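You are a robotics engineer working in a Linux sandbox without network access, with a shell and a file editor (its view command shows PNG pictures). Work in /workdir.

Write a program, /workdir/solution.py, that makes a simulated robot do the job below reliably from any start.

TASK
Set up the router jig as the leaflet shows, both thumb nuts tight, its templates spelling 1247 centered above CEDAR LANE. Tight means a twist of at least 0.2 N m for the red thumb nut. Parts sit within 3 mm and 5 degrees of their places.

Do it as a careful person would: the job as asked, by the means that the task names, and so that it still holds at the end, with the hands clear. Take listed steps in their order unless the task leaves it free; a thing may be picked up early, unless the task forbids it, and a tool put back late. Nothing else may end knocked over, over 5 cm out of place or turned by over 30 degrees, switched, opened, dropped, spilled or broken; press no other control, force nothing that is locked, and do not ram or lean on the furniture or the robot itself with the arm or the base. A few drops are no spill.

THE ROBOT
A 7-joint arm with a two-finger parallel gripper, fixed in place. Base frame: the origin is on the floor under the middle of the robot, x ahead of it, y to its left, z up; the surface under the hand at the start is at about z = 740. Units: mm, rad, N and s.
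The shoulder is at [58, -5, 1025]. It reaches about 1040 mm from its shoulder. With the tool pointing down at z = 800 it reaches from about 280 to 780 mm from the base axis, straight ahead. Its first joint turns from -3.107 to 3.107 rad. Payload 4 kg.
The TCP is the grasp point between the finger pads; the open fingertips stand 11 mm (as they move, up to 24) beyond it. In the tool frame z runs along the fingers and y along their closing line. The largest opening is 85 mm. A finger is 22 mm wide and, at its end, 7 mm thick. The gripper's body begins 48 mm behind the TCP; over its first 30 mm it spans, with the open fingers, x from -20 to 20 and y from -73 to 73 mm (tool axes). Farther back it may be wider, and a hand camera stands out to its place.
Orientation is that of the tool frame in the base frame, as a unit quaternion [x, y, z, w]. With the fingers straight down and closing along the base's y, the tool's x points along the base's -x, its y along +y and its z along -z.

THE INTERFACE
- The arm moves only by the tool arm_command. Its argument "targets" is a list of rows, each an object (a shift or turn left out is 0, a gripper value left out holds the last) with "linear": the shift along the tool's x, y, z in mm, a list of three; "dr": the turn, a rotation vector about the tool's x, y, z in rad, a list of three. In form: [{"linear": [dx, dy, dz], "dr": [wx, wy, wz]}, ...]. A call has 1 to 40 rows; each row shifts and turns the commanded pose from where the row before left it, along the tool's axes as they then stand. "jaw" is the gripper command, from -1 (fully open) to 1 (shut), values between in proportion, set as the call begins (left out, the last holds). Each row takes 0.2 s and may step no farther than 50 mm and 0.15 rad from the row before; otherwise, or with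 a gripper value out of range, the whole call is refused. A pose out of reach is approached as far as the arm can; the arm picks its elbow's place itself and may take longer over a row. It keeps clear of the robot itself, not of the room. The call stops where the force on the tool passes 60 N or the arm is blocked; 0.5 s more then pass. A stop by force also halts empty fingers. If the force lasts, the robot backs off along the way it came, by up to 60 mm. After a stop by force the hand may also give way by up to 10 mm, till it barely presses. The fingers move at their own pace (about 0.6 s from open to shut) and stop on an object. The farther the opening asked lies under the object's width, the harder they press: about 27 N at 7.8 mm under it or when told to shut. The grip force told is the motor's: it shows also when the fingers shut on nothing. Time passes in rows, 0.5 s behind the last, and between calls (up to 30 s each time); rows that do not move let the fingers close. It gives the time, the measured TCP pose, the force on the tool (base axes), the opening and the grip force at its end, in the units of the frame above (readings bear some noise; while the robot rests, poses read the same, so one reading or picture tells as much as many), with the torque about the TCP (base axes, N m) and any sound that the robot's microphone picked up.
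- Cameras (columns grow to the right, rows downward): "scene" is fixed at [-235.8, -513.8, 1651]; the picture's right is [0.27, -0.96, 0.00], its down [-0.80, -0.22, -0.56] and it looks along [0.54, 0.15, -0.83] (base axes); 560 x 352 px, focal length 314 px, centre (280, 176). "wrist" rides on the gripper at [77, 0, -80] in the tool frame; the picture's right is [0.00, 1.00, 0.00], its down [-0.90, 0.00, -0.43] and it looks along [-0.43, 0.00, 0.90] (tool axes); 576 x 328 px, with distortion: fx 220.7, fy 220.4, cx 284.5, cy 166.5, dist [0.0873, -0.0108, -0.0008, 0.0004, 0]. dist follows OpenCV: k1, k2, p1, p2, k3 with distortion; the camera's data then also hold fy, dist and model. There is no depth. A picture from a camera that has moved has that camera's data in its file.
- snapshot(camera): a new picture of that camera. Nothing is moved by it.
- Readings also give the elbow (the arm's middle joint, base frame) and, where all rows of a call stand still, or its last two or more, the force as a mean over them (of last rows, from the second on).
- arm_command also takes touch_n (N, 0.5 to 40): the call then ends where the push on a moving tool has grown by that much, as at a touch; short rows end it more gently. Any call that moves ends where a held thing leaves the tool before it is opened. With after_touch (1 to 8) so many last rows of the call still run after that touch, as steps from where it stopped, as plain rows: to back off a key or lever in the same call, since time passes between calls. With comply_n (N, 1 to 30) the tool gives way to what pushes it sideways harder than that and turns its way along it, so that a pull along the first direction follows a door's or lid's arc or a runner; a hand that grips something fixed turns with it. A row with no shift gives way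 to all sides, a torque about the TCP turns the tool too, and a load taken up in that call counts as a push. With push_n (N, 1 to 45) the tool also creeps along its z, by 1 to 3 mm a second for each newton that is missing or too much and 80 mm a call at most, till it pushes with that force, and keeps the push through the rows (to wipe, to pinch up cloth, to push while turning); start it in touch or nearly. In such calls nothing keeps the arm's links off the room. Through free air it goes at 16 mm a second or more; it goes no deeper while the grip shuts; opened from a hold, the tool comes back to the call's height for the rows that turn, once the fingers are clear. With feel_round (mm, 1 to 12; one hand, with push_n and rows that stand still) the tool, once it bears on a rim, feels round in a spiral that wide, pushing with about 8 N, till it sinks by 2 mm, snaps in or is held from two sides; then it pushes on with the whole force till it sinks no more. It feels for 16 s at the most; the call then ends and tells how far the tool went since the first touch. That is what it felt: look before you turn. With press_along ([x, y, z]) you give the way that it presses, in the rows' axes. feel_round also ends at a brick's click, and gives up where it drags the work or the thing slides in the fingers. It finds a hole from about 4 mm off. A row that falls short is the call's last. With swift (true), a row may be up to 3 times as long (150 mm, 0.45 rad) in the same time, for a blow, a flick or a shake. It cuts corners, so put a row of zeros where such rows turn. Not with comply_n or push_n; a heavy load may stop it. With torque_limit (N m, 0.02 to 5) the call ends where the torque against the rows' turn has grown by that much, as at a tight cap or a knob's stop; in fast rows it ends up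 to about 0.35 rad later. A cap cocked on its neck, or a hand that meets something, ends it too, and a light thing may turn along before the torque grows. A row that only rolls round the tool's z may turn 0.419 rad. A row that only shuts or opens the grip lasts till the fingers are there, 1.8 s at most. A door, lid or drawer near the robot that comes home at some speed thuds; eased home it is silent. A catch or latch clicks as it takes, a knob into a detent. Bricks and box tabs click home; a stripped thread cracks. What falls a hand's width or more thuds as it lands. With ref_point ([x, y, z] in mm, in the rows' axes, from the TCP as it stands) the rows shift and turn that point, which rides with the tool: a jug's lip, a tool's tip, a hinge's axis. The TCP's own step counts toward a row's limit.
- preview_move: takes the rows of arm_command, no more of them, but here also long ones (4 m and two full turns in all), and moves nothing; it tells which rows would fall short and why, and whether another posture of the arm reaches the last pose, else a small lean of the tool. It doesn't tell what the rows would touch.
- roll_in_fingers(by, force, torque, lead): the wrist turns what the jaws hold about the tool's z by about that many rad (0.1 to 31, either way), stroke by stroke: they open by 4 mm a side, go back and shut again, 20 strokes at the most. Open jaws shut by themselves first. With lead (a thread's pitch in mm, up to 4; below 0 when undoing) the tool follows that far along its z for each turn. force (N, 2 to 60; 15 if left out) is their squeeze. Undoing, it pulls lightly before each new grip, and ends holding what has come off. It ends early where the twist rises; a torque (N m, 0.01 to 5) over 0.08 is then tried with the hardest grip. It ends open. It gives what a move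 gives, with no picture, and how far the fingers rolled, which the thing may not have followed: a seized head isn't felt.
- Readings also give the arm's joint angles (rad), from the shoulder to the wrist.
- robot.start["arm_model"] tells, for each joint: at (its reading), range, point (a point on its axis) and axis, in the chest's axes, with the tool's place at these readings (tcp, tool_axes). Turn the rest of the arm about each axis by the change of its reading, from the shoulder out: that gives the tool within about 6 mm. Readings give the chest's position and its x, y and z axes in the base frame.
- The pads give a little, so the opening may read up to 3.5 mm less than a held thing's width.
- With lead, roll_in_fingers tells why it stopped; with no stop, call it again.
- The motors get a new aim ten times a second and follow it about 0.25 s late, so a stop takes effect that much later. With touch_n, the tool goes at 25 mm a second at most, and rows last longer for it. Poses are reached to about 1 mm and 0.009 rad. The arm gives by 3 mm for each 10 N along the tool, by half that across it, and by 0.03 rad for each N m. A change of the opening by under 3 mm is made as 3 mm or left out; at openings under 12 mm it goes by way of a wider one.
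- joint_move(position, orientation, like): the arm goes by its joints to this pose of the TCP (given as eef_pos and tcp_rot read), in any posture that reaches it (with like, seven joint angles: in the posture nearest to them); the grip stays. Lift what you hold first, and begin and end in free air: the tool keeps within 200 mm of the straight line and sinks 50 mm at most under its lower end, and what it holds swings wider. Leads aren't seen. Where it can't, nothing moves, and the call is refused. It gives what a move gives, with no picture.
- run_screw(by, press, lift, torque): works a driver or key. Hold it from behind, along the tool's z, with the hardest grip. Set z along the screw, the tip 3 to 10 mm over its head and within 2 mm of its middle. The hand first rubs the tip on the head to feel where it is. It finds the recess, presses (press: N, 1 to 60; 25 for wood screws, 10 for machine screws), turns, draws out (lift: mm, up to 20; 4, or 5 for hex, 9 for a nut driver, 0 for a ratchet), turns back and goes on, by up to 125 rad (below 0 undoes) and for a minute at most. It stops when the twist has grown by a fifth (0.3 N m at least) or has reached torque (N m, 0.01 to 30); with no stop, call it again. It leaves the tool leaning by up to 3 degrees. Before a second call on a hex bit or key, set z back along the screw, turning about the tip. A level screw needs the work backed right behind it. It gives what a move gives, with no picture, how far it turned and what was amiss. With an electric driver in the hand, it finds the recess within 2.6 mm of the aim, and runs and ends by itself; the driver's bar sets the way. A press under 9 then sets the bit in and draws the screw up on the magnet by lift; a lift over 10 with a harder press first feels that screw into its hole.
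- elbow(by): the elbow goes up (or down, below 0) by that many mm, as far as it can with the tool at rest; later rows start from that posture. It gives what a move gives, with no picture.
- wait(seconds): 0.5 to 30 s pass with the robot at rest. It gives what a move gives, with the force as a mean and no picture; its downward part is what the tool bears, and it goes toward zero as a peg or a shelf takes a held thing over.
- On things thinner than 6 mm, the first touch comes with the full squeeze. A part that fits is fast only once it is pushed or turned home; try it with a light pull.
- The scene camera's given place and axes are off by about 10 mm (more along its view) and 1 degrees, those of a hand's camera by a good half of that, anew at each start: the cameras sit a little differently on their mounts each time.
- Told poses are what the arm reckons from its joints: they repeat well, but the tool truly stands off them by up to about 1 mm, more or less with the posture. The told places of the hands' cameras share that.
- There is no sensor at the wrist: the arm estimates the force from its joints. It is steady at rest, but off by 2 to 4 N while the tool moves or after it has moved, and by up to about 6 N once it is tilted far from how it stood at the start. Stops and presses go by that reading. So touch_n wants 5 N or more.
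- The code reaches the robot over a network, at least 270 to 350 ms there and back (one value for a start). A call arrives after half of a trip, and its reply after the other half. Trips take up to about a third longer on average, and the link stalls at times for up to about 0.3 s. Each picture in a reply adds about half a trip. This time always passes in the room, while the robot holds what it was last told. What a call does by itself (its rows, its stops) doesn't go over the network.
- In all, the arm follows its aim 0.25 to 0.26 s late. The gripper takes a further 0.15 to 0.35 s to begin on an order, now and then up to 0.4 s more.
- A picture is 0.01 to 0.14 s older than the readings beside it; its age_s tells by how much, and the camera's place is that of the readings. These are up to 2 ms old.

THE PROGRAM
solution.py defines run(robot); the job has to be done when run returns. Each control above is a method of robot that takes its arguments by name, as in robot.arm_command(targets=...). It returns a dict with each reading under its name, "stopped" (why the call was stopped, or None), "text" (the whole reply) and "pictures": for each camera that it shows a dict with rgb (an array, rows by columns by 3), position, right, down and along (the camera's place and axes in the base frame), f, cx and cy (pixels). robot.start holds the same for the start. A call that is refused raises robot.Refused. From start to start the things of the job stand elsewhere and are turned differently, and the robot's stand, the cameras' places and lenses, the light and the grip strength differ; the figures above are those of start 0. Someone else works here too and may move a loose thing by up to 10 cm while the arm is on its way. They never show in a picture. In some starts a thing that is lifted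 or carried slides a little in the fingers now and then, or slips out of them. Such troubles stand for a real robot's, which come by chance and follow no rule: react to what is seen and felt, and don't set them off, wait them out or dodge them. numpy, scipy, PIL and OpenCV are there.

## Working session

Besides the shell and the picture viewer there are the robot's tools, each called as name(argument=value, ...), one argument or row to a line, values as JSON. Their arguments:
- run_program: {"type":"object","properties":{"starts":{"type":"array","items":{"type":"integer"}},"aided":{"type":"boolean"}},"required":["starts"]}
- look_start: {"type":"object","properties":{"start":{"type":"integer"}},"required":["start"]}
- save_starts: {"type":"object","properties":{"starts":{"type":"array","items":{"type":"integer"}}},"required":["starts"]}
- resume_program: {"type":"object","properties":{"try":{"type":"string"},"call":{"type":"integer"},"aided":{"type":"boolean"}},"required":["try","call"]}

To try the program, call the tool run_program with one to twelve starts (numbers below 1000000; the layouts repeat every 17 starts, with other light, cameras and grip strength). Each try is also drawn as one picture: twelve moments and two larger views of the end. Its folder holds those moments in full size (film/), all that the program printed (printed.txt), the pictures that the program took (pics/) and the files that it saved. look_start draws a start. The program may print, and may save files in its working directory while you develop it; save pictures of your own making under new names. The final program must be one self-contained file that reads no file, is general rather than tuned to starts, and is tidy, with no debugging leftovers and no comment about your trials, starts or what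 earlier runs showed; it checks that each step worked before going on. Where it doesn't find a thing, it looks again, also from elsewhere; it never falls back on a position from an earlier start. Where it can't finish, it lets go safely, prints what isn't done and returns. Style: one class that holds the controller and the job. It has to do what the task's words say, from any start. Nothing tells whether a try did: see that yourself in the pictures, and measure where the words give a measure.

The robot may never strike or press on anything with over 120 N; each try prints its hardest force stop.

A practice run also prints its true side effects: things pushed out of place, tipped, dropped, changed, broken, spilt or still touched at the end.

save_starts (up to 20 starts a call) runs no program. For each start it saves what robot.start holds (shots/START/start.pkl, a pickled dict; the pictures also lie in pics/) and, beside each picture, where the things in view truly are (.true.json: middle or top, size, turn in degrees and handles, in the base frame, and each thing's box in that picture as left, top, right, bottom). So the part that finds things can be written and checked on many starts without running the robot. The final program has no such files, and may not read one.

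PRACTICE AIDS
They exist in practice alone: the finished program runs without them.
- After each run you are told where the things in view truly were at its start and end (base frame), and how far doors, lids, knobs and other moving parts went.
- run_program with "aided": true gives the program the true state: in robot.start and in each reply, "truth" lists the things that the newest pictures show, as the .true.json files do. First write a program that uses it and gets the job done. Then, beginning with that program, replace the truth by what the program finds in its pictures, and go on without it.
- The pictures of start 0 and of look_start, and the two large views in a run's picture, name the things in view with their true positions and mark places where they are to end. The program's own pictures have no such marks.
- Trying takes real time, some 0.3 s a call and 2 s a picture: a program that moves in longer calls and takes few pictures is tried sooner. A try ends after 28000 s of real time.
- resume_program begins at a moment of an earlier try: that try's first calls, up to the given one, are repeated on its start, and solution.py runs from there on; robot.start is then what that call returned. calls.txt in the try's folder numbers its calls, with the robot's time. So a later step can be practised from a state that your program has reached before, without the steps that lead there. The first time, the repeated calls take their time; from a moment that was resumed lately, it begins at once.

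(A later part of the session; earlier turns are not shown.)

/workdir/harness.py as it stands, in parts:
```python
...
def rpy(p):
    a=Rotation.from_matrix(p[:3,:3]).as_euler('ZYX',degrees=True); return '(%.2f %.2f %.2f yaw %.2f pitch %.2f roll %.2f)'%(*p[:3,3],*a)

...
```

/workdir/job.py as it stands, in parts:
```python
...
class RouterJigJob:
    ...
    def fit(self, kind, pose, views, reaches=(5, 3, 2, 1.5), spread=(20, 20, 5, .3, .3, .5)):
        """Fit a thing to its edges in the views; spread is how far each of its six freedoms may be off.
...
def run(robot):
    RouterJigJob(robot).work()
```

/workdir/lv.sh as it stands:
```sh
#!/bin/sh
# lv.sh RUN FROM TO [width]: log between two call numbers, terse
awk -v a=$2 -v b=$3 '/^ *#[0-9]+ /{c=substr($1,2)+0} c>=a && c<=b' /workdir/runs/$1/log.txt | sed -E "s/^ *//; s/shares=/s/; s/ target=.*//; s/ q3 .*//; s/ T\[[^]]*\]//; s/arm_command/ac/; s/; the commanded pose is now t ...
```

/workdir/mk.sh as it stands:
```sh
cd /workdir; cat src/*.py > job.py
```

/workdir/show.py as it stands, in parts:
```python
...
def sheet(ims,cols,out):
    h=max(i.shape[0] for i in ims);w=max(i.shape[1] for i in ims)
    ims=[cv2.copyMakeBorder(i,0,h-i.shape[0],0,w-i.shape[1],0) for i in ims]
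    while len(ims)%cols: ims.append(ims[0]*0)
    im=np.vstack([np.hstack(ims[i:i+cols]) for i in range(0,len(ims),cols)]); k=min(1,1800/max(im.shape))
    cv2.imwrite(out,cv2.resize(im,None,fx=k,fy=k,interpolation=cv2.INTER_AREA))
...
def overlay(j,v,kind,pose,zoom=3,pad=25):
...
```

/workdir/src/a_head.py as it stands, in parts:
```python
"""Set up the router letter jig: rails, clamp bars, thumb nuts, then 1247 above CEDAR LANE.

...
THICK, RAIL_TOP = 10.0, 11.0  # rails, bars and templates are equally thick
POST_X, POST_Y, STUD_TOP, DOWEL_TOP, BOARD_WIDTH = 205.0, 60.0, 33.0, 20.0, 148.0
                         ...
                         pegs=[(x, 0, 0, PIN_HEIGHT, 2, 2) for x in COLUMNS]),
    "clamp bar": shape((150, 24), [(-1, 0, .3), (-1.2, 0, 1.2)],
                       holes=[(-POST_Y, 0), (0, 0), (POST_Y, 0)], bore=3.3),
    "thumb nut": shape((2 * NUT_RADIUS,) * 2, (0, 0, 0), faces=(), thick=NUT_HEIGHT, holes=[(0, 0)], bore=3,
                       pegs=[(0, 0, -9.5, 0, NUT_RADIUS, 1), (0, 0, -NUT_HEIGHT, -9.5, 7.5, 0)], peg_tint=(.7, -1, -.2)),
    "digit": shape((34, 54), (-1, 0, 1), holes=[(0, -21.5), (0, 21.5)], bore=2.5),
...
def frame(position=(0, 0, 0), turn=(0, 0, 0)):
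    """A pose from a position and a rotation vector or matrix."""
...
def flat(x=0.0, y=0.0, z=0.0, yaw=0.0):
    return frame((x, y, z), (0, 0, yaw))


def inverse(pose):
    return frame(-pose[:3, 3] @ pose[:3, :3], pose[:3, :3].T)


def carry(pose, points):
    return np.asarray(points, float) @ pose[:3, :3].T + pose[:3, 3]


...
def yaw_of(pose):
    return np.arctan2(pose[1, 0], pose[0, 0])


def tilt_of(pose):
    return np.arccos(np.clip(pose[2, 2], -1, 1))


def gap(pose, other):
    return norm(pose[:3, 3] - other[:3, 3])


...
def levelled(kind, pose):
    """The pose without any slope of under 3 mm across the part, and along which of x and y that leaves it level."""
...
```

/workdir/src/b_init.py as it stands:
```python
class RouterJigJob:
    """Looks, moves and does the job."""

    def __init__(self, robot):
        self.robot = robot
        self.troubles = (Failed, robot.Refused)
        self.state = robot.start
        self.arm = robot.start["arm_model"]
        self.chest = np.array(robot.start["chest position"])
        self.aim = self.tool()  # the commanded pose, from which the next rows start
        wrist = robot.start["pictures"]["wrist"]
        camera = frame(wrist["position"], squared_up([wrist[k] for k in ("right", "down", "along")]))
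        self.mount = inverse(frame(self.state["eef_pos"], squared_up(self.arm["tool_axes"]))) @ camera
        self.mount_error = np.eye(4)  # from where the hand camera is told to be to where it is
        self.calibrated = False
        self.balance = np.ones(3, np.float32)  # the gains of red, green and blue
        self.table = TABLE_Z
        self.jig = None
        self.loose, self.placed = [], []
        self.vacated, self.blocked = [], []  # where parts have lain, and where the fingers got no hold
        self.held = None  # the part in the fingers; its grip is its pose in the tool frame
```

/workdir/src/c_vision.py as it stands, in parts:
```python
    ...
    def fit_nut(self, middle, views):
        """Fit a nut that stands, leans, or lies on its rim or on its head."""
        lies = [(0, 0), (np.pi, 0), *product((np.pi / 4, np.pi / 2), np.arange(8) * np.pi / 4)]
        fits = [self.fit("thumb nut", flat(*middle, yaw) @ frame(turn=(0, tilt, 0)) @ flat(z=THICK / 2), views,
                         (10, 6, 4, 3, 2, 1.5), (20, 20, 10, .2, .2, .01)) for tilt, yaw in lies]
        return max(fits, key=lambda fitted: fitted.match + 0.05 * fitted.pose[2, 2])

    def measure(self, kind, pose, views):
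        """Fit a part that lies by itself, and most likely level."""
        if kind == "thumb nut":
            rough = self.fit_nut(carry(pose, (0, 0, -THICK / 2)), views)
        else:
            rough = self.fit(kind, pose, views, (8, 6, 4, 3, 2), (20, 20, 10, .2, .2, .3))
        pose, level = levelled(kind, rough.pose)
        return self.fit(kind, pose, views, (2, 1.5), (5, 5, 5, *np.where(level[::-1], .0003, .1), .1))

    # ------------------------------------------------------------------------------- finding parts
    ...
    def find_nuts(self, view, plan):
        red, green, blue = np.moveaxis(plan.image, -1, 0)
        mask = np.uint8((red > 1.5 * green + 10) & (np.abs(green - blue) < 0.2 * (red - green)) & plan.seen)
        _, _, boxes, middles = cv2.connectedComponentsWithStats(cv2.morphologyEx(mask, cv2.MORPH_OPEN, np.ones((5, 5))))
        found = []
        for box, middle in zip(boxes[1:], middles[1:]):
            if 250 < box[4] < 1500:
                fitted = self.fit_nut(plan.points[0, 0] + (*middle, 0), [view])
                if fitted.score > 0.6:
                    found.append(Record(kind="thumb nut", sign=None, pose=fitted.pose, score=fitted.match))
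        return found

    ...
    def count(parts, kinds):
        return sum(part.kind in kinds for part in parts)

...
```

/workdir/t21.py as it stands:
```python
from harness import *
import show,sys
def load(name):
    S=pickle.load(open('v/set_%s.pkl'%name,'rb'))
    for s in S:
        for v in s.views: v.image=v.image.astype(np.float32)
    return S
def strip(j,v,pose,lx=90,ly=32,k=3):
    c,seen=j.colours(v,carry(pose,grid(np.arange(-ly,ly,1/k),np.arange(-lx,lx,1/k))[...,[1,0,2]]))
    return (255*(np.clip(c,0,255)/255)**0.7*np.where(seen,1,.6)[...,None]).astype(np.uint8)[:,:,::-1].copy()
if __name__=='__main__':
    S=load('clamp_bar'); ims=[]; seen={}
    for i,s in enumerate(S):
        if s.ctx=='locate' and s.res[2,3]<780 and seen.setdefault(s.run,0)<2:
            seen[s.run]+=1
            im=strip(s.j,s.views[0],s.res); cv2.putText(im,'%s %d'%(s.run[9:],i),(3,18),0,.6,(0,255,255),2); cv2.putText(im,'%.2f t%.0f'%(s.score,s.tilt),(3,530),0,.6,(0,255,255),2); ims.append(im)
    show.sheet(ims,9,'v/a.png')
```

```bash
cd /workdir && python - <<'EOF'
p='src/a_head.py'; s=open(p).read()
s=s.replace('''[(-1, 0, .3), (-1.2, 0, 1.2)],''','''[(-1.5, 0, 1.5), (-.25, -.25, -.25), (.15, .15, .15)],''')
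open(p,'w').write(s)
EOF
sh mk.sh
cat > t25.py <<'EOF'
from t21 import *
import multiprocessing as mp
name=sys.argv[1]; kind=name.replace('_',' ')
S=load(name)
def ev(i):
    s=S[i]; j=s.j; p=s.start if gap(s.start,s.res)<12 else s.res
    lv=j.fit(kind,flat(*p[:3,3],yaw_of(p)),s.views,(8,6,4,3,2,1.5),(20,20,10,.0003,.0003,.3))
    fr=j.measure(kind,p,s.views); q=inverse(j.jig)
    return '%s %3d lv m%.2f s%.2f h%.2f (%.1f %.1f %.1f) | fr m%.2f s%.2f z%.1f t%.0f  d%.2f'%(s.run[9:],i,lv.match,lv.score,lv.shares[1],*(q@lv.pose)[:3,3],fr.match,fr.score,(q@fr.pose)[2,3],np.degrees(tilt_of(fr.pose)),fr.match-lv.match), tilt_of(fr.pose)>0.02 or lv.score<.6
if __name__=='__main__':
    with mp.Pool(2) as P: R=P.map(ev,[i for i,s in enumerate(S) if s.ctx=='locate'])
    print(len(R)); print('\n'.join(r for r,k in R if k or len(sys.argv)>2))
EOF
python t25.py clamp_bar; time python t25.py thumb_nut
```

```text
62
103  19 lv m0.49 s0.35 h0.55 (-463.4 70.7 -18.9) | fr m0.73 s0.57 z-22.0 t5  d0.25
105  42 lv m0.38 s0.39 h0.47 (-352.2 58.9 -23.8) | fr m0.00 s0.00 z-18.6 t86  d-0.38
105  48 lv m0.56 s0.61 h0.64 (370.6 98.3 -25.2) | fr m0.49 s0.43 z-21.3 t12  d-0.07
105  50 lv m0.60 s0.55 h0.75 (370.8 99.9 -25.9) | fr m0.75 s0.83 z-22.7 t9  d0.15
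108  71 lv m0.63 s0.58 h0.53 (-204.9 -0.8 21.0) | fr m0.63 s0.59 z21.0 t0  d-0.00
112 235 lv m0.47 s0.35 h0.59 (-384.1 100.1 -20.3) | fr m0.74 s0.64 z-21.4 t5  d0.27
112 239 lv m0.50 s0.52 h0.49 (334.5 91.0 -19.0) | fr m0.79 s0.76 z-20.5 t11  d0.29
112 242 lv m0.77 s0.90 h0.68 (205.0 0.5 20.8) | fr m0.59 s0.67 z25.0 t10  d-0.18
117 247 lv m0.46 s0.42 h0.61 (413.3 89.4 -24.2) | fr m0.52 s0.48 z-20.8 t17  d0.06
117 249 lv m0.32 s0.30 h0.53 (413.2 89.5 -28.9) | fr m0.33 s0.25 z-27.4 t10  d0.00
117 253 lv m0.66 s0.78 h0.62 (205.1 0.2 20.7) | fr m0.60 s0.52 z19.0 t3  d-0.06
118 258 lv m0.42 s0.16 h0.88 (341.9 104.1 -24.6) | fr m0.73 s0.67 z-24.4 t20  d0.31
128 263 lv m0.75 s0.82 h0.64 (-205.1 0.7 21.0) | fr m0.64 s0.74 z22.7 t21  d-0.12
128 264 lv m0.52 s0.56 h0.60 (314.6 99.6 -25.0) | fr m0.71 s0.70 z-21.2 t5  d0.19
100
102   4 lv m0.67 s0.82 h0.41 (-204.9 0.1 36.6) | fr m0.72 s0.95 z38.4 t24  d0.05
102   6 lv m0.54 s0.52 h0.72 (-204.9 2.4 35.1) | fr m0.70 s0.75 z37.2 t11  d0.16
102   8 lv m0.52 s0.32 h0.91 (-204.2 2.8 34.6) | fr m0.69 s0.57 z35.1 t10  d0.17
102  10 lv m0.58 s0.58 h0.56 (-204.7 3.2 35.5) | fr m0.62 s0.68 z36.3 t14  d0.04
102  12 lv m0.54 s0.63 h0.69 (-204.0 0.1 35.0) | fr m0.76 s0.87 z38.2 t18  d0.22
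102  14 lv m0.47 s0.28 h0.38 (-201.2 2.3 25.9) | fr m0.47 s0.22 z26.1 t2  d-0.00
102  16 lv m0.60 s0.70 h0.78 (-204.3 -0.0 35.1) | fr m0.66 s0.88 z37.2 t24  d0.06
102  17 lv m0.61 s0.67 h0.62 (-204.4 -0.5 35.9) | fr m0.66 s0.63 z35.6 t6  d0.05
102  22 lv m0.65 s0.73 h0.62 (-203.9 -0.6 35.8) | fr m0.73 s0.95 z38.5 t22  d0.08
102  24 lv m0.60 s0.59 h0.59 (-204.1 0.9 35.5) | fr m0.67 s0.81 z38.2 t28  d0.07
102  26 lv m0.59 s0.59 h0.62 (-203.6 0.6 35.9) | fr m0.58 s0.72 z37.3 t11  d-0.01
102  29 lv m0.55 s0.45 h0.53 (-203.1 -0.0 36.1) | fr m0.71 s0.80 z37.9 t15  d0.16
103  30 lv m0.71 s0.53 h1.00 (-447.2 16.8 -14.7) | fr m0.71 s0.53 z-14.7 t0  d-0.00
103  33 lv m0.49 s0.22 h0.44 (-205.1 -0.0 42.1) | fr m0.63 s0.75 z43.9 t20  d0.14
103  35 lv m0.53 s0.23 h0.75 (-204.0 -4.2 42.2) | fr m0.61 s0.65 z42.6 t8  d0.07
103  37 lv m0.53 s0.28 h0.56 (-203.8 -2.2 42.3) | fr m0.72 s0.78 z44.2 t17  d0.19
103  39 lv m0.53 s0.30 h0.50 (-203.6 -2.7 41.3) | fr m0.57 s0.72 z43.1 t28  d0.04
103  41 lv m0.31 s0.17 h0.81 (-210.1 -2.7 43.3) | fr m0.78 s0.70 z43.3 t27  d0.47
103  46 lv m0.53 s0.20 h0.69 (-204.1 -2.7 41.9) | fr m0.60 s0.57 z42.3 t7  d0.07
103  47 lv m0.52 s0.32 h0.59 (-204.1 -2.7 42.4) | fr m0.72 s0.82 z44.4 t14  d0.20
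103  48 lv m0.53 s0.27 h0.69 (-203.8 -2.6 42.1) | fr m0.53 s0.30 z42.1 t0  d0.00
103  49 lv m0.53 s0.20 h0.66 (-204.0 -2.3 42.0) | fr m0.59 s0.63 z44.0 t26  d0.06
103  50 lv m0.57 s0.55 h0.62 (-204.2 -2.7 42.6) | fr m0.56 s0.40 z42.5 t0  d-0.01
103  55 lv m0.52 s0.18 h0.66 (-204.0 -2.3 42.0) | fr m0.60 s0.68 z43.5 t9  d0.08
103  56 lv m0.54 s0.18 h0.69 (-204.1 -2.7 42.2) | fr m0.64 s0.60 z42.1 t7  d0.10
103  57 lv m0.54 s0.38 h0.72 (-204.0 -2.4 42.2) | fr m0.53 s0.27 z42.1 t0  d-0.01
103  58 lv m0.44 s0.22 h0.38 (-200.8 -0.7 32.1) | fr m0.52 s0.15 z41.4 t9  d0.08
103  59 lv m0.57 s0.55 h0.69 (-204.2 -2.5 42.0) | fr m0.69 s0.73 z43.5 t9  d0.12
103  77 lv m0.62 s0.70 h0.50 (-204.0 -3.8 41.5) | fr m0.70 s0.80 z43.0 t17  d0.08
103  84 lv m0.34 s0.18 h0.94 (-211.8 11.1 38.6) | fr m0.79 s0.82 z38.4 t27  d0.45
104  89 lv m0.67 s0.43 h1.00 (-446.8 -25.7 -14.8) | fr m0.68 s0.43 z-14.7 t0  d0.01
104  92 lv m0.45 s0.15 h0.59 (-204.9 0.2 42.1) | fr m0.56 s0.55 z42.5 t9  d0.11
104  93 lv m0.51 s0.15 h0.78 (-204.6 0.1 35.5) | fr m0.54 s0.58 z36.6 t12  d0.03
105 102 lv m0.58 s0.37 h0.66 (-204.9 0.6 41.3) | fr m0.60 s0.48 z41.5 t0  d0.02
105 105 lv m0.66 s0.68 h0.91 (-205.0 0.4 35.0) | fr m0.78 s0.82 z27.3 t170  d0.12
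117 134 lv m0.71 s0.72 h0.81 (-205.0 0.3 36.1) | fr m0.72 s0.47 z35.4 t8  d0.01
128 146 lv m0.57 s0.40 h0.81 (-205.0 0.1 35.5) | fr m0.65 s0.62 z35.6 t10  d0.08
128 147 lv m0.68 s0.70 h0.81 (-205.1 0.1 35.6) | fr m0.80 s0.90 z27.8 t169  d0.12
128 149 lv m0.68 s0.73 h0.69 (-205.0 0.0 35.7) | fr m0.68 s0.72 z35.8 t3  d-0.00
128 150 lv m0.59 s0.62 h0.81 (-205.3 0.1 35.4) | fr m0.78 s0.78 z27.6 t169  d0.19
128 155 lv m0.65 s0.73 h0.69 (205.3 -0.2 35.6) | fr m0.71 s0.85 z38.9 t19  d0.06
128 157 lv m0.62 s0.63 h0.81 (205.2 0.0 35.2) | fr m0.71 s0.60 z35.5 t5  d0.09
128 159 lv m0.21 s0.17 h0.31 (196.6 5.5 33.0) | fr m0.57 s0.68 z30.0 t137  d0.36
128 161 lv m0.65 s0.68 h0.84 (205.0 -2.5 35.5) | fr m0.78 s0.83 z28.3 t166  d0.13
128 165 lv m0.64 s0.67 h0.81 (204.5 -4.5 34.7) | fr m0.77 s0.93 z27.6 t166  d0.13
128 167 lv m0.64 s0.67 h0.84 (204.6 -5.7 35.3) | fr m0.81 s0.93 z27.9 t166  d0.17
128 169 lv m0.63 s0.63 h0.91 (203.8 -7.5 35.5) | fr m0.68 s0.55 z35.4 t7  d0.05
128 171 lv m0.60 s0.60 h0.81 (203.7 -9.8 34.6) | fr m0.68 s0.72 z36.0 t10  d0.07
128 173 lv m0.64 s0.65 h1.00 (203.2 -11.9 34.8) | fr m0.67 s0.62 z35.0 t4  d0.03
128 175 lv m0.63 s0.68 h0.75 (202.9 -13.0 35.5) | fr m0.63 s0.75 z36.8 t10  d-0.00
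128 177 lv m0.65 s0.70 h0.78 (202.8 -13.6 35.5) | fr m0.80 s0.85 z28.0 t166  d0.15
128 179 lv m0.63 s0.67 h0.81 (202.7 -13.6 34.9) | fr m0.68 s0.72 z37.9 t16  d0.04
128 181 lv m0.60 s0.67 h0.72 (202.4 -17.2 35.3) | fr m0.68 s0.78 z36.6 t8  d0.08
128 183 lv m0.63 s0.67 h0.78 (201.2 -20.0 35.8) | fr m0.64 s0.45 z35.2 t8  d0.00
128 185 lv m0.62 s0.67 h0.81 (200.5 -21.6 35.7) | fr m0.65 s0.67 z36.8 t9  d0.02
128 187 lv m0.65 s0.67 h0.78 (200.0 -23.9 35.4) | fr m0.77 s0.95 z27.9 t167  d0.12
128 189 lv m0.65 s0.68 h0.91 (199.3 -26.7 35.4) | fr m0.66 s0.67 z35.4 t3  d0.02
128 193 lv m0.63 s0.60 h0.88 (198.6 -31.0 35.2) | fr m0.72 s0.82 z38.8 t20  d0.09
real	0m27.854s
user	0m51.893s
sys	0m0.532s
```

```bash
cd /workdir && cat > t26.py <<'EOF'
from t21 import *
S=load('thumb_nut'); ims=[]; kind='thumb nut'
for i in map(int,sys.argv[1:]):
    s=S[i]; j=s.j; p=s.start if gap(s.start,s.res)<12 else s.res
    lv=j.fit(kind,flat(*p[:3,3],yaw_of(p)),s.views,(8,6,4,3,2,1.5),(20,20,10,.0003,.0003,.3))
    for v in s.views:
        im=show.overlay(j,v,kind,lv.pose,zoom=5,pad=8); cv2.putText(im,'%d %.2f'%(i,lv.score),(3,18),0,.6,(0,255,255),2); ims.append(im)
show.sheet(ims,6,'v/a.png')
EOF
python t26.py 4 30 33 89 92 93 102 105 147 134 146 155
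```

```text
(no output)
```

View /workdir/v/a.png

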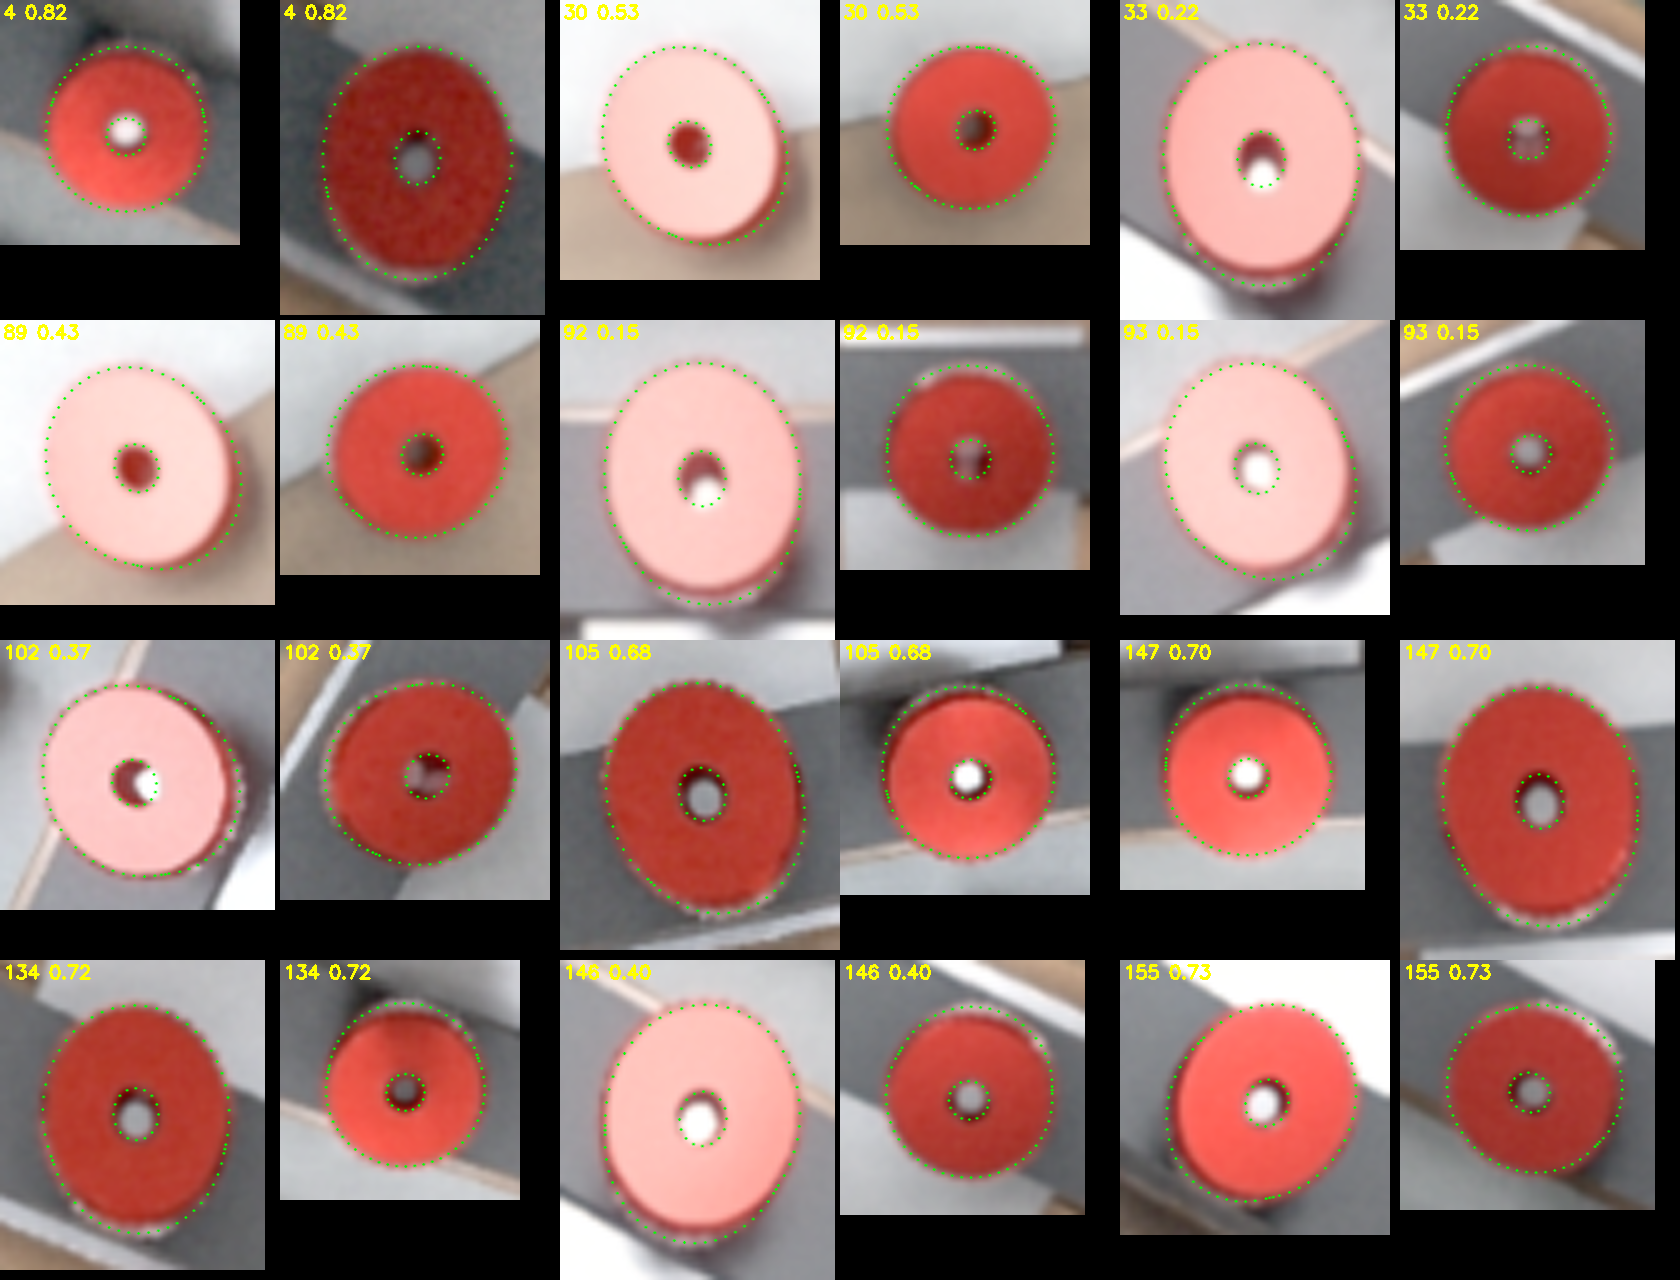

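```bash
cd /workdir && cat > t27.py <<'EOF'
from t21 import *
import multiprocessing as mp
S=load('thumb_nut'); kind='thumb nut'
bad={14,41,58,84,159}
idx=[i for i,s in enumerate(S) if s.ctx=='locate' and i not in bad and not (s.run.endswith('128') and i>165) and not(s.run.endswith('103') and i>45)]
def ev(a):
    i,t=a; SHAPES[kind].peg_tint=t
    s=S[i]; j=s.j; p=s.start if gap(s.start,s.res)<12 else s.res
    lv=j.fit(kind,flat(*p[:3,3],yaw_of(p)),s.views,(8,6,4,3,2,1.5),(20,20,10,.0003,.0003,.3))
    fr=j.measure(kind,p,s.views); q=inverse(j.jig)
    g=j.fit(kind,flat(*p[:3,3]+(30,25,0),yaw_of(p)),s.views,(8,6,4,3,2,1.5),(20,20,10,.0003,.0003,.3))
    return lv.score,lv.match,fr.match-lv.match,np.degrees(tilt_of(fr.pose)),g.score,g.shares[1],(q@lv.pose)[2,3]
if __name__=='__main__':
  for t in ([(1,-1,0)],[(.5,-1,.5)],[(.8,-1,.2)],[(1,-1,0),(.7,-1,-.2)],[(.7,-1,.3),(.3,-.4,-.2)]):
    with mp.Pool(2) as P: R=np.array(P.map(ev,[(i,t) for i in idx]))
    z=R[:,6]; print(t,len(R),'score',np.percentile(R[:,0],(0,10,50)),'dm',np.percentile(R[:,2],(50,90,100)),'tilted',(R[:,3]>3).sum(),'false',np.percentile(R[:,4],(50,90,100)),R[:,5].max(),'z',[('%.1f±%.2f'%(z[abs(z-c)<2.5].mean(),z[abs(z-c)<2.5].std())) for c in (-15,35.5,42)])
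EOF
time python t27.py
```

```text
[(1, -1, 0)] 69 score [0.08 0.51 0.67] dm [0.01 0.06 0.53] tilted 19 false [0.12 0.23 0.35] 0.65625 z ['-14.8±0.58', '35.5±0.45', '42.2±0.44']
[(0.5, -1, 0.5)] 69 score [0.1  0.45 0.65] dm [0.01 0.09 0.53] tilted 22 false [0.07 0.2  0.23] 0.6923076923076923 z ['-14.8±0.58', '35.4±0.45', '42.1±0.47']
[(0.8, -1, 0.2)] 69 score [0.08 0.49 0.67] dm [0.01 0.08 0.53] tilted 24 false [0.11 0.23 0.3 ] 0.6875 z ['-14.8±0.58', '35.4±0.44', '42.2±0.44']
[(1, -1, 0), (0.7, -1, -0.2)] 69 score [0.18 0.4  0.67] dm [0.01 0.13 0.34] tilted 25 false [0.2  0.31 0.37] 0.6875 z ['-14.8±0.59', '35.6±0.50', '42.3±0.54']
[(0.7, -1, 0.3), (0.3, -0.4, -0.2)] 69 score [0.12 0.5  0.67] dm [0.01 0.08 0.51] tilted 22 false [0.13 0.24 0.28] 0.6875 z ['-14.8±0.57', '35.5±0.45', '42.2±0.49']
real	1m32.230s
user	2m54.968s
sys	0m0.755s
```

```bash
cd /workdir && sed -i 's/peg_tint=(.7, -1, -.2)/peg_tint=(1, -1, 0)/' src/a_head.py && sh mk.sh && python t25.py thumb_nut | grep -v -E "^128 1(6[6-9]|[7-9])|^103  (4[6-9]|[5-9])"
```

```text
100
102   0 lv m0.70 s0.70 h0.81 (-462.7 -17.9 -22.5) | fr m0.70 s0.73 z-21.5 t8  d0.01
102   3 lv m0.64 s0.68 h0.53 (-205.0 0.1 41.6) | fr m0.67 s0.78 z45.0 t16  d0.03
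102   4 lv m0.64 s0.77 h0.41 (-204.9 0.1 36.3) | fr m0.65 s0.83 z37.1 t8  d0.01
102   8 lv m0.60 s0.52 h0.88 (-204.2 2.9 34.9) | fr m0.60 s0.53 z35.0 t0  d0.00
102  10 lv m0.60 s0.67 h0.59 (-204.6 3.3 35.3) | fr m0.60 s0.67 z35.5 t9  d0.01
102  12 lv m0.67 s0.72 h0.66 (-204.0 0.2 35.2) | fr m0.70 s0.74 z35.9 t8  d0.04
102  14 lv m0.41 s0.25 h0.41 (-201.3 2.3 26.3) | fr m0.65 s0.68 z35.5 t0  d0.24
102  17 lv m0.63 s0.65 h0.69 (-204.4 -0.3 35.4) | fr m0.65 s0.70 z36.4 t7  d0.02
102  21 lv m0.61 s0.62 h0.72 (-204.2 -0.6 35.5) | fr m0.64 s0.70 z36.3 t7  d0.04
102  26 lv m0.57 s0.55 h0.66 (-203.6 0.6 35.7) | fr m0.58 s0.55 z35.7 t0  d0.01
102  29 lv m0.64 s0.73 h0.66 (-203.1 0.3 35.8) | fr m0.64 s0.70 z36.4 t7  d-0.01
103  30 lv m0.67 s0.35 h1.00 (-447.2 16.8 -14.8) | fr m0.66 s0.38 z-14.8 t0  d-0.01
103  33 lv m0.59 s0.67 h0.41 (-205.2 -0.1 41.8) | fr m0.69 s0.82 z43.6 t16  d0.09
103  35 lv m0.64 s0.70 h0.72 (-204.1 -4.2 42.4) | fr m0.69 s0.60 z42.2 t7  d0.05
103  39 lv m0.63 s0.73 h0.56 (-203.8 -2.6 41.6) | fr m0.65 s0.77 z43.2 t29  d0.02
103  41 lv m0.35 s0.25 h0.81 (-210.3 -2.7 43.8) | fr m0.78 s0.68 z43.2 t27  d0.43
104  89 lv m0.65 s0.38 h1.00 (-446.8 -25.6 -14.8) | fr m0.65 s0.42 z-14.8 t0  d-0.00
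104  93 lv m0.57 s0.38 h0.78 (-204.6 0.2 35.7) | fr m0.68 s0.65 z36.1 t8  d0.11
104  98 lv m0.60 s0.67 h0.62 (205.1 -0.2 36.6) | fr m0.68 s0.82 z39.2 t25  d0.08
105 107 lv m0.22 s0.08 h0.75 (-197.9 3.2 4.8) | fr m0.75 s0.72 z35.6 t0  d0.53
106 113 lv m0.69 s0.68 h0.75 (-204.8 0.2 41.7) | fr m0.72 s0.75 z43.0 t7  d0.03
112 122 lv m0.64 s0.53 h1.00 (-439.3 -15.5 -13.9) | fr m0.64 s0.53 z-13.9 t0  d0.00
112 125 lv m0.72 s0.72 h0.81 (-205.3 0.0 42.4) | fr m0.77 s0.87 z43.6 t7  d0.05
112 129 lv m0.65 s0.65 h0.88 (-205.6 -0.1 35.4) | fr m0.77 s0.93 z38.0 t14  d0.12
117 133 lv m0.69 s0.70 h0.72 (-205.0 0.1 42.3) | fr m0.74 s0.75 z43.5 t8  d0.05
128 141 lv m0.63 s0.40 h1.00 (-448.3 15.8 -14.6) | fr m0.62 s0.38 z-14.6 t0  d-0.00
128 144 lv m0.62 s0.68 h0.69 (-205.3 -0.1 42.4) | fr m0.76 s0.85 z44.7 t15  d0.14
128 146 lv m0.58 s0.47 h0.81 (-205.0 0.1 35.5) | fr m0.63 s0.52 z35.9 t10  d0.05
128 150 lv m0.57 s0.40 h0.84 (-205.2 0.2 34.9) | fr m0.67 s0.73 z36.5 t2  d0.09
128 159 lv m0.15 s0.07 h0.34 (196.2 4.7 32.9) | fr m0.54 s0.58 z33.0 t55  d0.39
```

```bash
cd /workdir
python - <<'EOF'
def sub(p,a,b):
    s=open(p).read(); assert s.count(a)==1,(p,s.count(a),a); open(p,'w').write(s.replace(a,b))
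V='src/c_vision.py'; M='src/d_move.py'; J='src/e_job.py'; H='src/a_head.py'; I='src/b_init.py'
sub(V,'''        """Fit a part that lies by itself, and most likely level."""
        if kind == "thumb nut":
            rough = self.fit_nut(carry(pose, (0, 0, -THICK / 2)), views)
        else:
            rough = self.fit(kind, pose, views, (8, 6, 4, 3, 2), (20, 20, 10, .2, .2, .3))
        pose, level = levelled(kind, rough.pose)
        return self.fit(kind, pose, views, (2, 1.5), (5, 5, 5, *np.where(level[::-1], .0003, .1), .1))
''','''        """Fit a part that lies by itself; it is taken to lie level unless a slope fits clearly better."""
        reaches, even, margin = (8, 6, 4, 3, 2, 1.5), flat(*pose[:3, 3], yaw_of(pose)), 0.05
        if kind == "thumb nut":
            rough = self.fit_nut(carry(pose, (0, 0, -THICK / 2)), views)
            margin += 0.15 * (pose[2, 3] > self.jig[2, 3] + STUD_TOP)  # a stud in its hole is misleading
        else:
            starts = [pose] + [even @ frame(turn=(roll, 0, 0)) for roll in (-.3, .3)]
            rough = max((self.fit(kind, start, views, reaches, (20, 20, 10, .2, .2, .3)) for start in starts),
                        key=lambda fitted: fitted.match)
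        pose, level = levelled(kind, rough.pose)
        sloped = self.fit(kind, pose, views, (2, 1.5), (5, 5, 5, *np.where(level[::-1], .0003, .1), .1))
        even = self.fit(kind, even, views, reaches, (20, 20, 10, .0003, .0003, .3))
        return sloped if sloped.match > even.match + margin else even
''')
sub(V,'''(red > 1.5 * green + 10) & (np.abs(green - blue) < 0.2 * (red - green))''','''(red > 1.1 * green + 20) & (np.abs(green - blue) < 0.2 * (red - green))''')
EOF
sh mk.sh; python t25.py clamp_bar; ./lv.sh 022_start118 150 260 | head -70
```

```text
62
103  19 lv m0.49 s0.35 h0.55 (-463.4 70.7 -18.9) | fr m0.73 s0.57 z-22.1 t6  d0.24
105  42 lv m0.38 s0.39 h0.47 (-352.2 58.9 -23.8) | fr m0.38 s0.39 z-23.8 t0  d0.00
105  50 lv m0.60 s0.55 h0.75 (370.8 99.9 -25.9) | fr m0.76 s0.83 z-22.7 t9  d0.15
108  71 lv m0.63 s0.58 h0.53 (-204.9 -0.8 21.0) | fr m0.63 s0.58 z21.0 t0  d0.00
112 235 lv m0.47 s0.35 h0.59 (-384.1 100.1 -20.3) | fr m0.73 s0.64 z-21.4 t5  d0.26
112 239 lv m0.50 s0.52 h0.49 (334.5 91.0 -19.0) | fr m0.79 s0.76 z-20.4 t11  d0.29
117 247 lv m0.46 s0.42 h0.61 (413.3 89.4 -24.2) | fr m0.52 s0.51 z-20.8 t18  d0.06
117 249 lv m0.32 s0.30 h0.53 (413.2 89.5 -28.9) | fr m0.32 s0.30 z-28.9 t0  d0.00
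118 258 lv m0.42 s0.16 h0.88 (341.9 104.1 -24.6) | fr m0.73 s0.67 z-24.4 t20  d0.31
128 264 lv m0.52 s0.56 h0.60 (314.6 99.6 -25.0) | fr m0.71 s0.70 z-21.2 t4  d0.19
< locate   (-205.33 0.51 19.77 yaw 90.08 pitch 0.00 roll -0.01)
#151 327s joint_move  -> [757.2, 158.8, 923.0] F[-1.1, 0.6, -1.7] w85.3
#153 330s ac[4]  -> [665.0, 66.9, 923.6] F[-0.5, 0.5, -1.9] w85.3
#155 333s ac[4]  -> [573.1, -24.9, 923.5] F[0.5, 1.1, -1.3] w85.3
#157 336s ac[4]  -> [481.1, -116.7, 923.8] F[-0.1, 2.3, -1.3] w85.3
#159 338s ac[4]  -> [388.9, -208.9, 924.0] F[-1.6, 1.1, -1.2] w85.3
#161 342s joint_move  -> [297.0, -301.1, 923.6] F[0.7, 3.2, -0.8] w85.3
#163 346s ac[4]  -> [205.4, -392.2, 923.8] F[-1.1, 0.8, -1.0] w85.3
#165 349s ac[4]  -> [113.8, -484.1, 923.5] F[0.5, 0.4, -1.9] w85.3
#167 352s ac[4]  -> [21.1, -576.2, 923.3] F[-0.7, -0.1, -0.8] w85.3
#169 356s ac[6]  -> [149.2, -703.4, 923.5] F[-1.8, 0.9, 0.1] w85.3
< find  <clamp bar (372.56 -671.26 751.24 y45.57 t20.31)> 
#171 365s joint_move  -> [374.0, -647.0, 843.6] F[-0.7, 0.1, -1.6] w85.3
#172 366s ac[1]  -> [374.3, -647.2, 839.9] F[-1.0, 0.0, -1.3] w85.3
#174 368s ac[1]  -> [373.7, -646.9, 842.5] F[-1.8, -0.3, -2.2] w85.3
#175 374s joint_move  -> [370.2, -609.6, 841.6] F[0.2, -0.6, -3.0] w85.3
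#176 376s ac[1]  -> [369.9, -610.1, 839.5] F[0.3, -0.2, -2.9] w85.3
< locate   (341.77 104.09 -24.53 yaw 179.88 pitch 0.05 roll 20.69)
< plan  <hold=(-9.60 6.05 18.69 y169.35 t140.47) opening=34 depth=3.16 cost=19.24
#178 384s ac[4]  -> [370.5, -610.3, 875.6] F[-0.5, 0.5, -2.8] w85.3
#179 391s joint_move  -> [381.1, -659.8, 878.7] F[-1.7, 0.8, -2.9] w85.3
#180 393s ac[6] {jaw: 0.2} -> [383.6, -664.8, 805.7] F[-2.4, -1.9, -2.1] w34.4
< fit clamp bar <(370.14 -672.30 754.18 y45.06 t20.69) score=0.74 s[0.74 0.96 0.  ]> 
#182 395s ac[2]  -> [372.4, -673.2, 786.0] F[-2.6, -0.7, -2.0] w34.4
#183 397s ac[6] {touch_n: 6.0} -> [363.6, -680.5, 774.9] F[-2.4, -0.9, -1.1] w34.4
#184 398s ac[1] {jaw: 1.0} -> [364.1, -680.4, 775.1] F[-2.6, -1.1, -0.9] w24.4
#185 401s ac[8]  -> [363.6, -680.2, 857.4] F[-2.2, 0.2, -2.8] w24.4
#186 403s ac[6]  -> [328.7, -644.8, 957.5] F[-2.7, 0.1, -2.3] w24.4
#187 407s joint_move  -> [376.5, -592.6, 915.7] F[-0.7, 1.8, -0.8] w0.0
TEXT stopped: the held thing left the tool
FAILED in insert : a move was stopped: the held thing left the tool
> recover []
> look_around [<clamp bar (376.82 -582.42 894.83 y78.78 t4.70)>]
#188 410s joint_move  -> [349.2, -544.9, 1060.0] F[-1.1, 1.7, 0.0] w0.0
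#189 412s ac[1] {jaw: -1.0} -> [349.2, -545.0, 1060.0] F[-1.0, 1.8, 0.1] w85.3
#191 414s ac[3]  -> [427.4, -502.3, 1060.0] F[-1.3, 0.2, -0.8] w85.3
#193 423s joint_move  -> [757.0, 159.1, 924.0] F[-1.4, 0.8, -2.0] w85.3
#195 427s ac[4]  -> [666.3, 67.5, 923.7] F[-0.1, 0.7, -0.4] w85.3
#197 430s ac[4]  -> [573.6, -24.4, 924.0] F[-2.9, 0.5, -1.7] w85.3
#199 433s ac[4]  -> [481.3, -116.5, 923.9] F[-0.1, 0.9, -0.1] w85.3
#201 435s ac[4]  -> [389.5, -208.5, 924.1] F[-0.4, 1.3, -2.1] w85.3
#203 439s joint_move  -> [297.8, -300.4, 924.1] F[-0.1, 1.4, -1.0] w85.3
#205 442s ac[4]  -> [205.9, -391.7, 923.8] F[-0.3, 0.9, -0.8] w85.3
#207 445s ac[4]  -> [113.9, -483.8, 922.9] F[-1.2, 0.1, -2.1] w85.3
#209 448s ac[4]  -> [21.6, -575.5, 923.1] F[-0.7, 1.9, -1.8] w85.3
#211 453s ac[6]  -> [148.0, -703.7, 924.4] F[-0.7, 1.0, -1.0] w85.3
#213 456s ac[4]  -> [240.4, -611.6, 924.1] F[-1.1, 1.5, -0.7] w85.3
#215 462s ac[4]  -> [333.0, -520.3, 923.0] F[-0.3, 1.2, 0.1] w85.3
#217 466s ac[4]  -> [424.9, -427.9, 923.8] F[-1.5, -0.1, -2.8] w85.3
#219 470s ac[4]  -> [516.3, -336.2, 922.7] F[-0.1, 1.7, -0.8] w85.3
#221 473s ac[4]  -> [607.9, -243.9, 922.9] F[-2.0, 1.3, -0.2] w85.3
#223 476s ac[4]  -> [700.2, -151.8, 923.0] F[-0.8, 0.2, -2.6] w85.3
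#225 480s ac[4]  -> [792.5, -60.7, 923.0] F[-0.4, 1.1, -1.8] w85.3
#227 484s ac[3]  -> [754.1, 33.7, 923.8] F[-1.2, 1.6, -1.8] w85.3
#229 488s joint_move  -> [665.1, 251.0, 923.9] F[0.2, -0.4, -1.9] w85.3
#231 492s ac[4]  -> [573.8, 159.1, 923.0] F[0.9, 0.9, -0.7] w85.3
#233 494s ac[4]  -> [481.7, 68.1, 923.5] F[-1.3, 1.0, -1.9] w85.3
#235 497s ac[4]  -> [388.9, -24.6, 923.2] F[-0.8, -0.2, -0.7] w85.3
#237 500s joint_move  -> [298.1, -116.5, 923.7] F[0.3, 0.1, -1.3] w85.3
#239 504s joint_move  -> [205.3, -208.3, 923.2] F[-1.5, 1.3, -1.8] w85.3
#241 508s joint_move  -> [114.0, -300.4, 924.1] F[0.4, 0.5, -0.5] w85.3
#243 511s ac[4]  -> [21.8, -392.4, 923.3] F[-0.4, 1.1, -0.6] w85.3
#245 514s ac[4]  -> [-70.5, -483.5, 922.9] F[-1.0, 0.4, -0.9] w85.3
#247 521s joint_move  -> [729.7, 102.6, 863.3] F[-0.3, 2.3, -2.5] w85.3
#249 525s ac[4]  -> [637.1, 9.9, 863.7] F[-0.1, 0.7, -0.4] w85.3
#251 537s joint_move  -> [629.8, 3.5, 863.9] F[-1.8, -1.1, -1.3] w85.3
#253 540s ac[4]  -> [537.8, -88.7, 863.5] F[-0.9, -0.3, -1.5] w85.3
#255 543s ac[4]  -> [445.3, -180.3, 863.3] F[-1.5, 0.1, -0.4] w85.3
#257 545s ac[4]  -> [353.3, -273.1, 863.8] F[-1.5, -0.2, -1.4] w85.3
#259 548s ac[4]  -> [262.7, -364.1, 863.7] F[-1.4, 0.7, -2.0] w85.3
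```

```bash
cd /workdir && cat > t28.py <<'EOF'
from t21 import *
S=load('clamp_bar'); ims=[]; kind='clamp bar'
for i in map(int,sys.argv[1:]):
    s=S[i]; j=s.j; p=s.start if gap(s.start,s.res)<12 else s.res
    f=j.measure(kind,p,s.views); print(i,s.run,s.ks,rpy(inverse(j.jig)@s.start),rpy(inverse(j.jig)@f.pose),f.score,f.shares)
    for v in s.views:
        im=show.overlay(j,v,kind,f.pose,zoom=2,pad=30); cv2.putText(im,'%d %.2f'%(i,f.score),(3,18),0,.6,(0,255,255),2); ims.append(im)
show.sheet(ims,4,'v/a.png')
EOF
python t28.py 42 247 249 258
```

```text
42 022_start105 [220, 222] (-354.07 63.07 -21.39 yaw -179.97 pitch -0.00 roll -0.00) (-352.21 58.86 -23.82 yaw 179.77 pitch -0.00 roll -0.00) 0.3894736842105263 [0.42 0.47 0.  ]
247 022_start117 [154, 156] (412.31 91.00 -23.13 yaw 162.26 pitch -0.01 roll -0.00) (412.41 89.77 -20.82 yaw 162.58 pitch 5.11 roll -17.38) 0.5075757575757576 [0.54 0.78 0.  ]
249 022_start117 [166, 168] (412.74 89.69 -20.51 yaw 162.15 pitch -0.01 roll -0.00) (413.20 89.47 -28.95 yaw 158.25 pitch -0.01 roll -0.00) 0.29545454545454547 [0.3  0.53 0.  ]
258 022_start118 [173, 177] (339.15 105.22 -27.54 yaw -179.41 pitch 0.01 roll 0.00) (341.80 104.11 -24.42 yaw 179.90 pitch 0.06 roll 19.53) 0.6742424242424242 [0.82 0.89 0.  ]
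```

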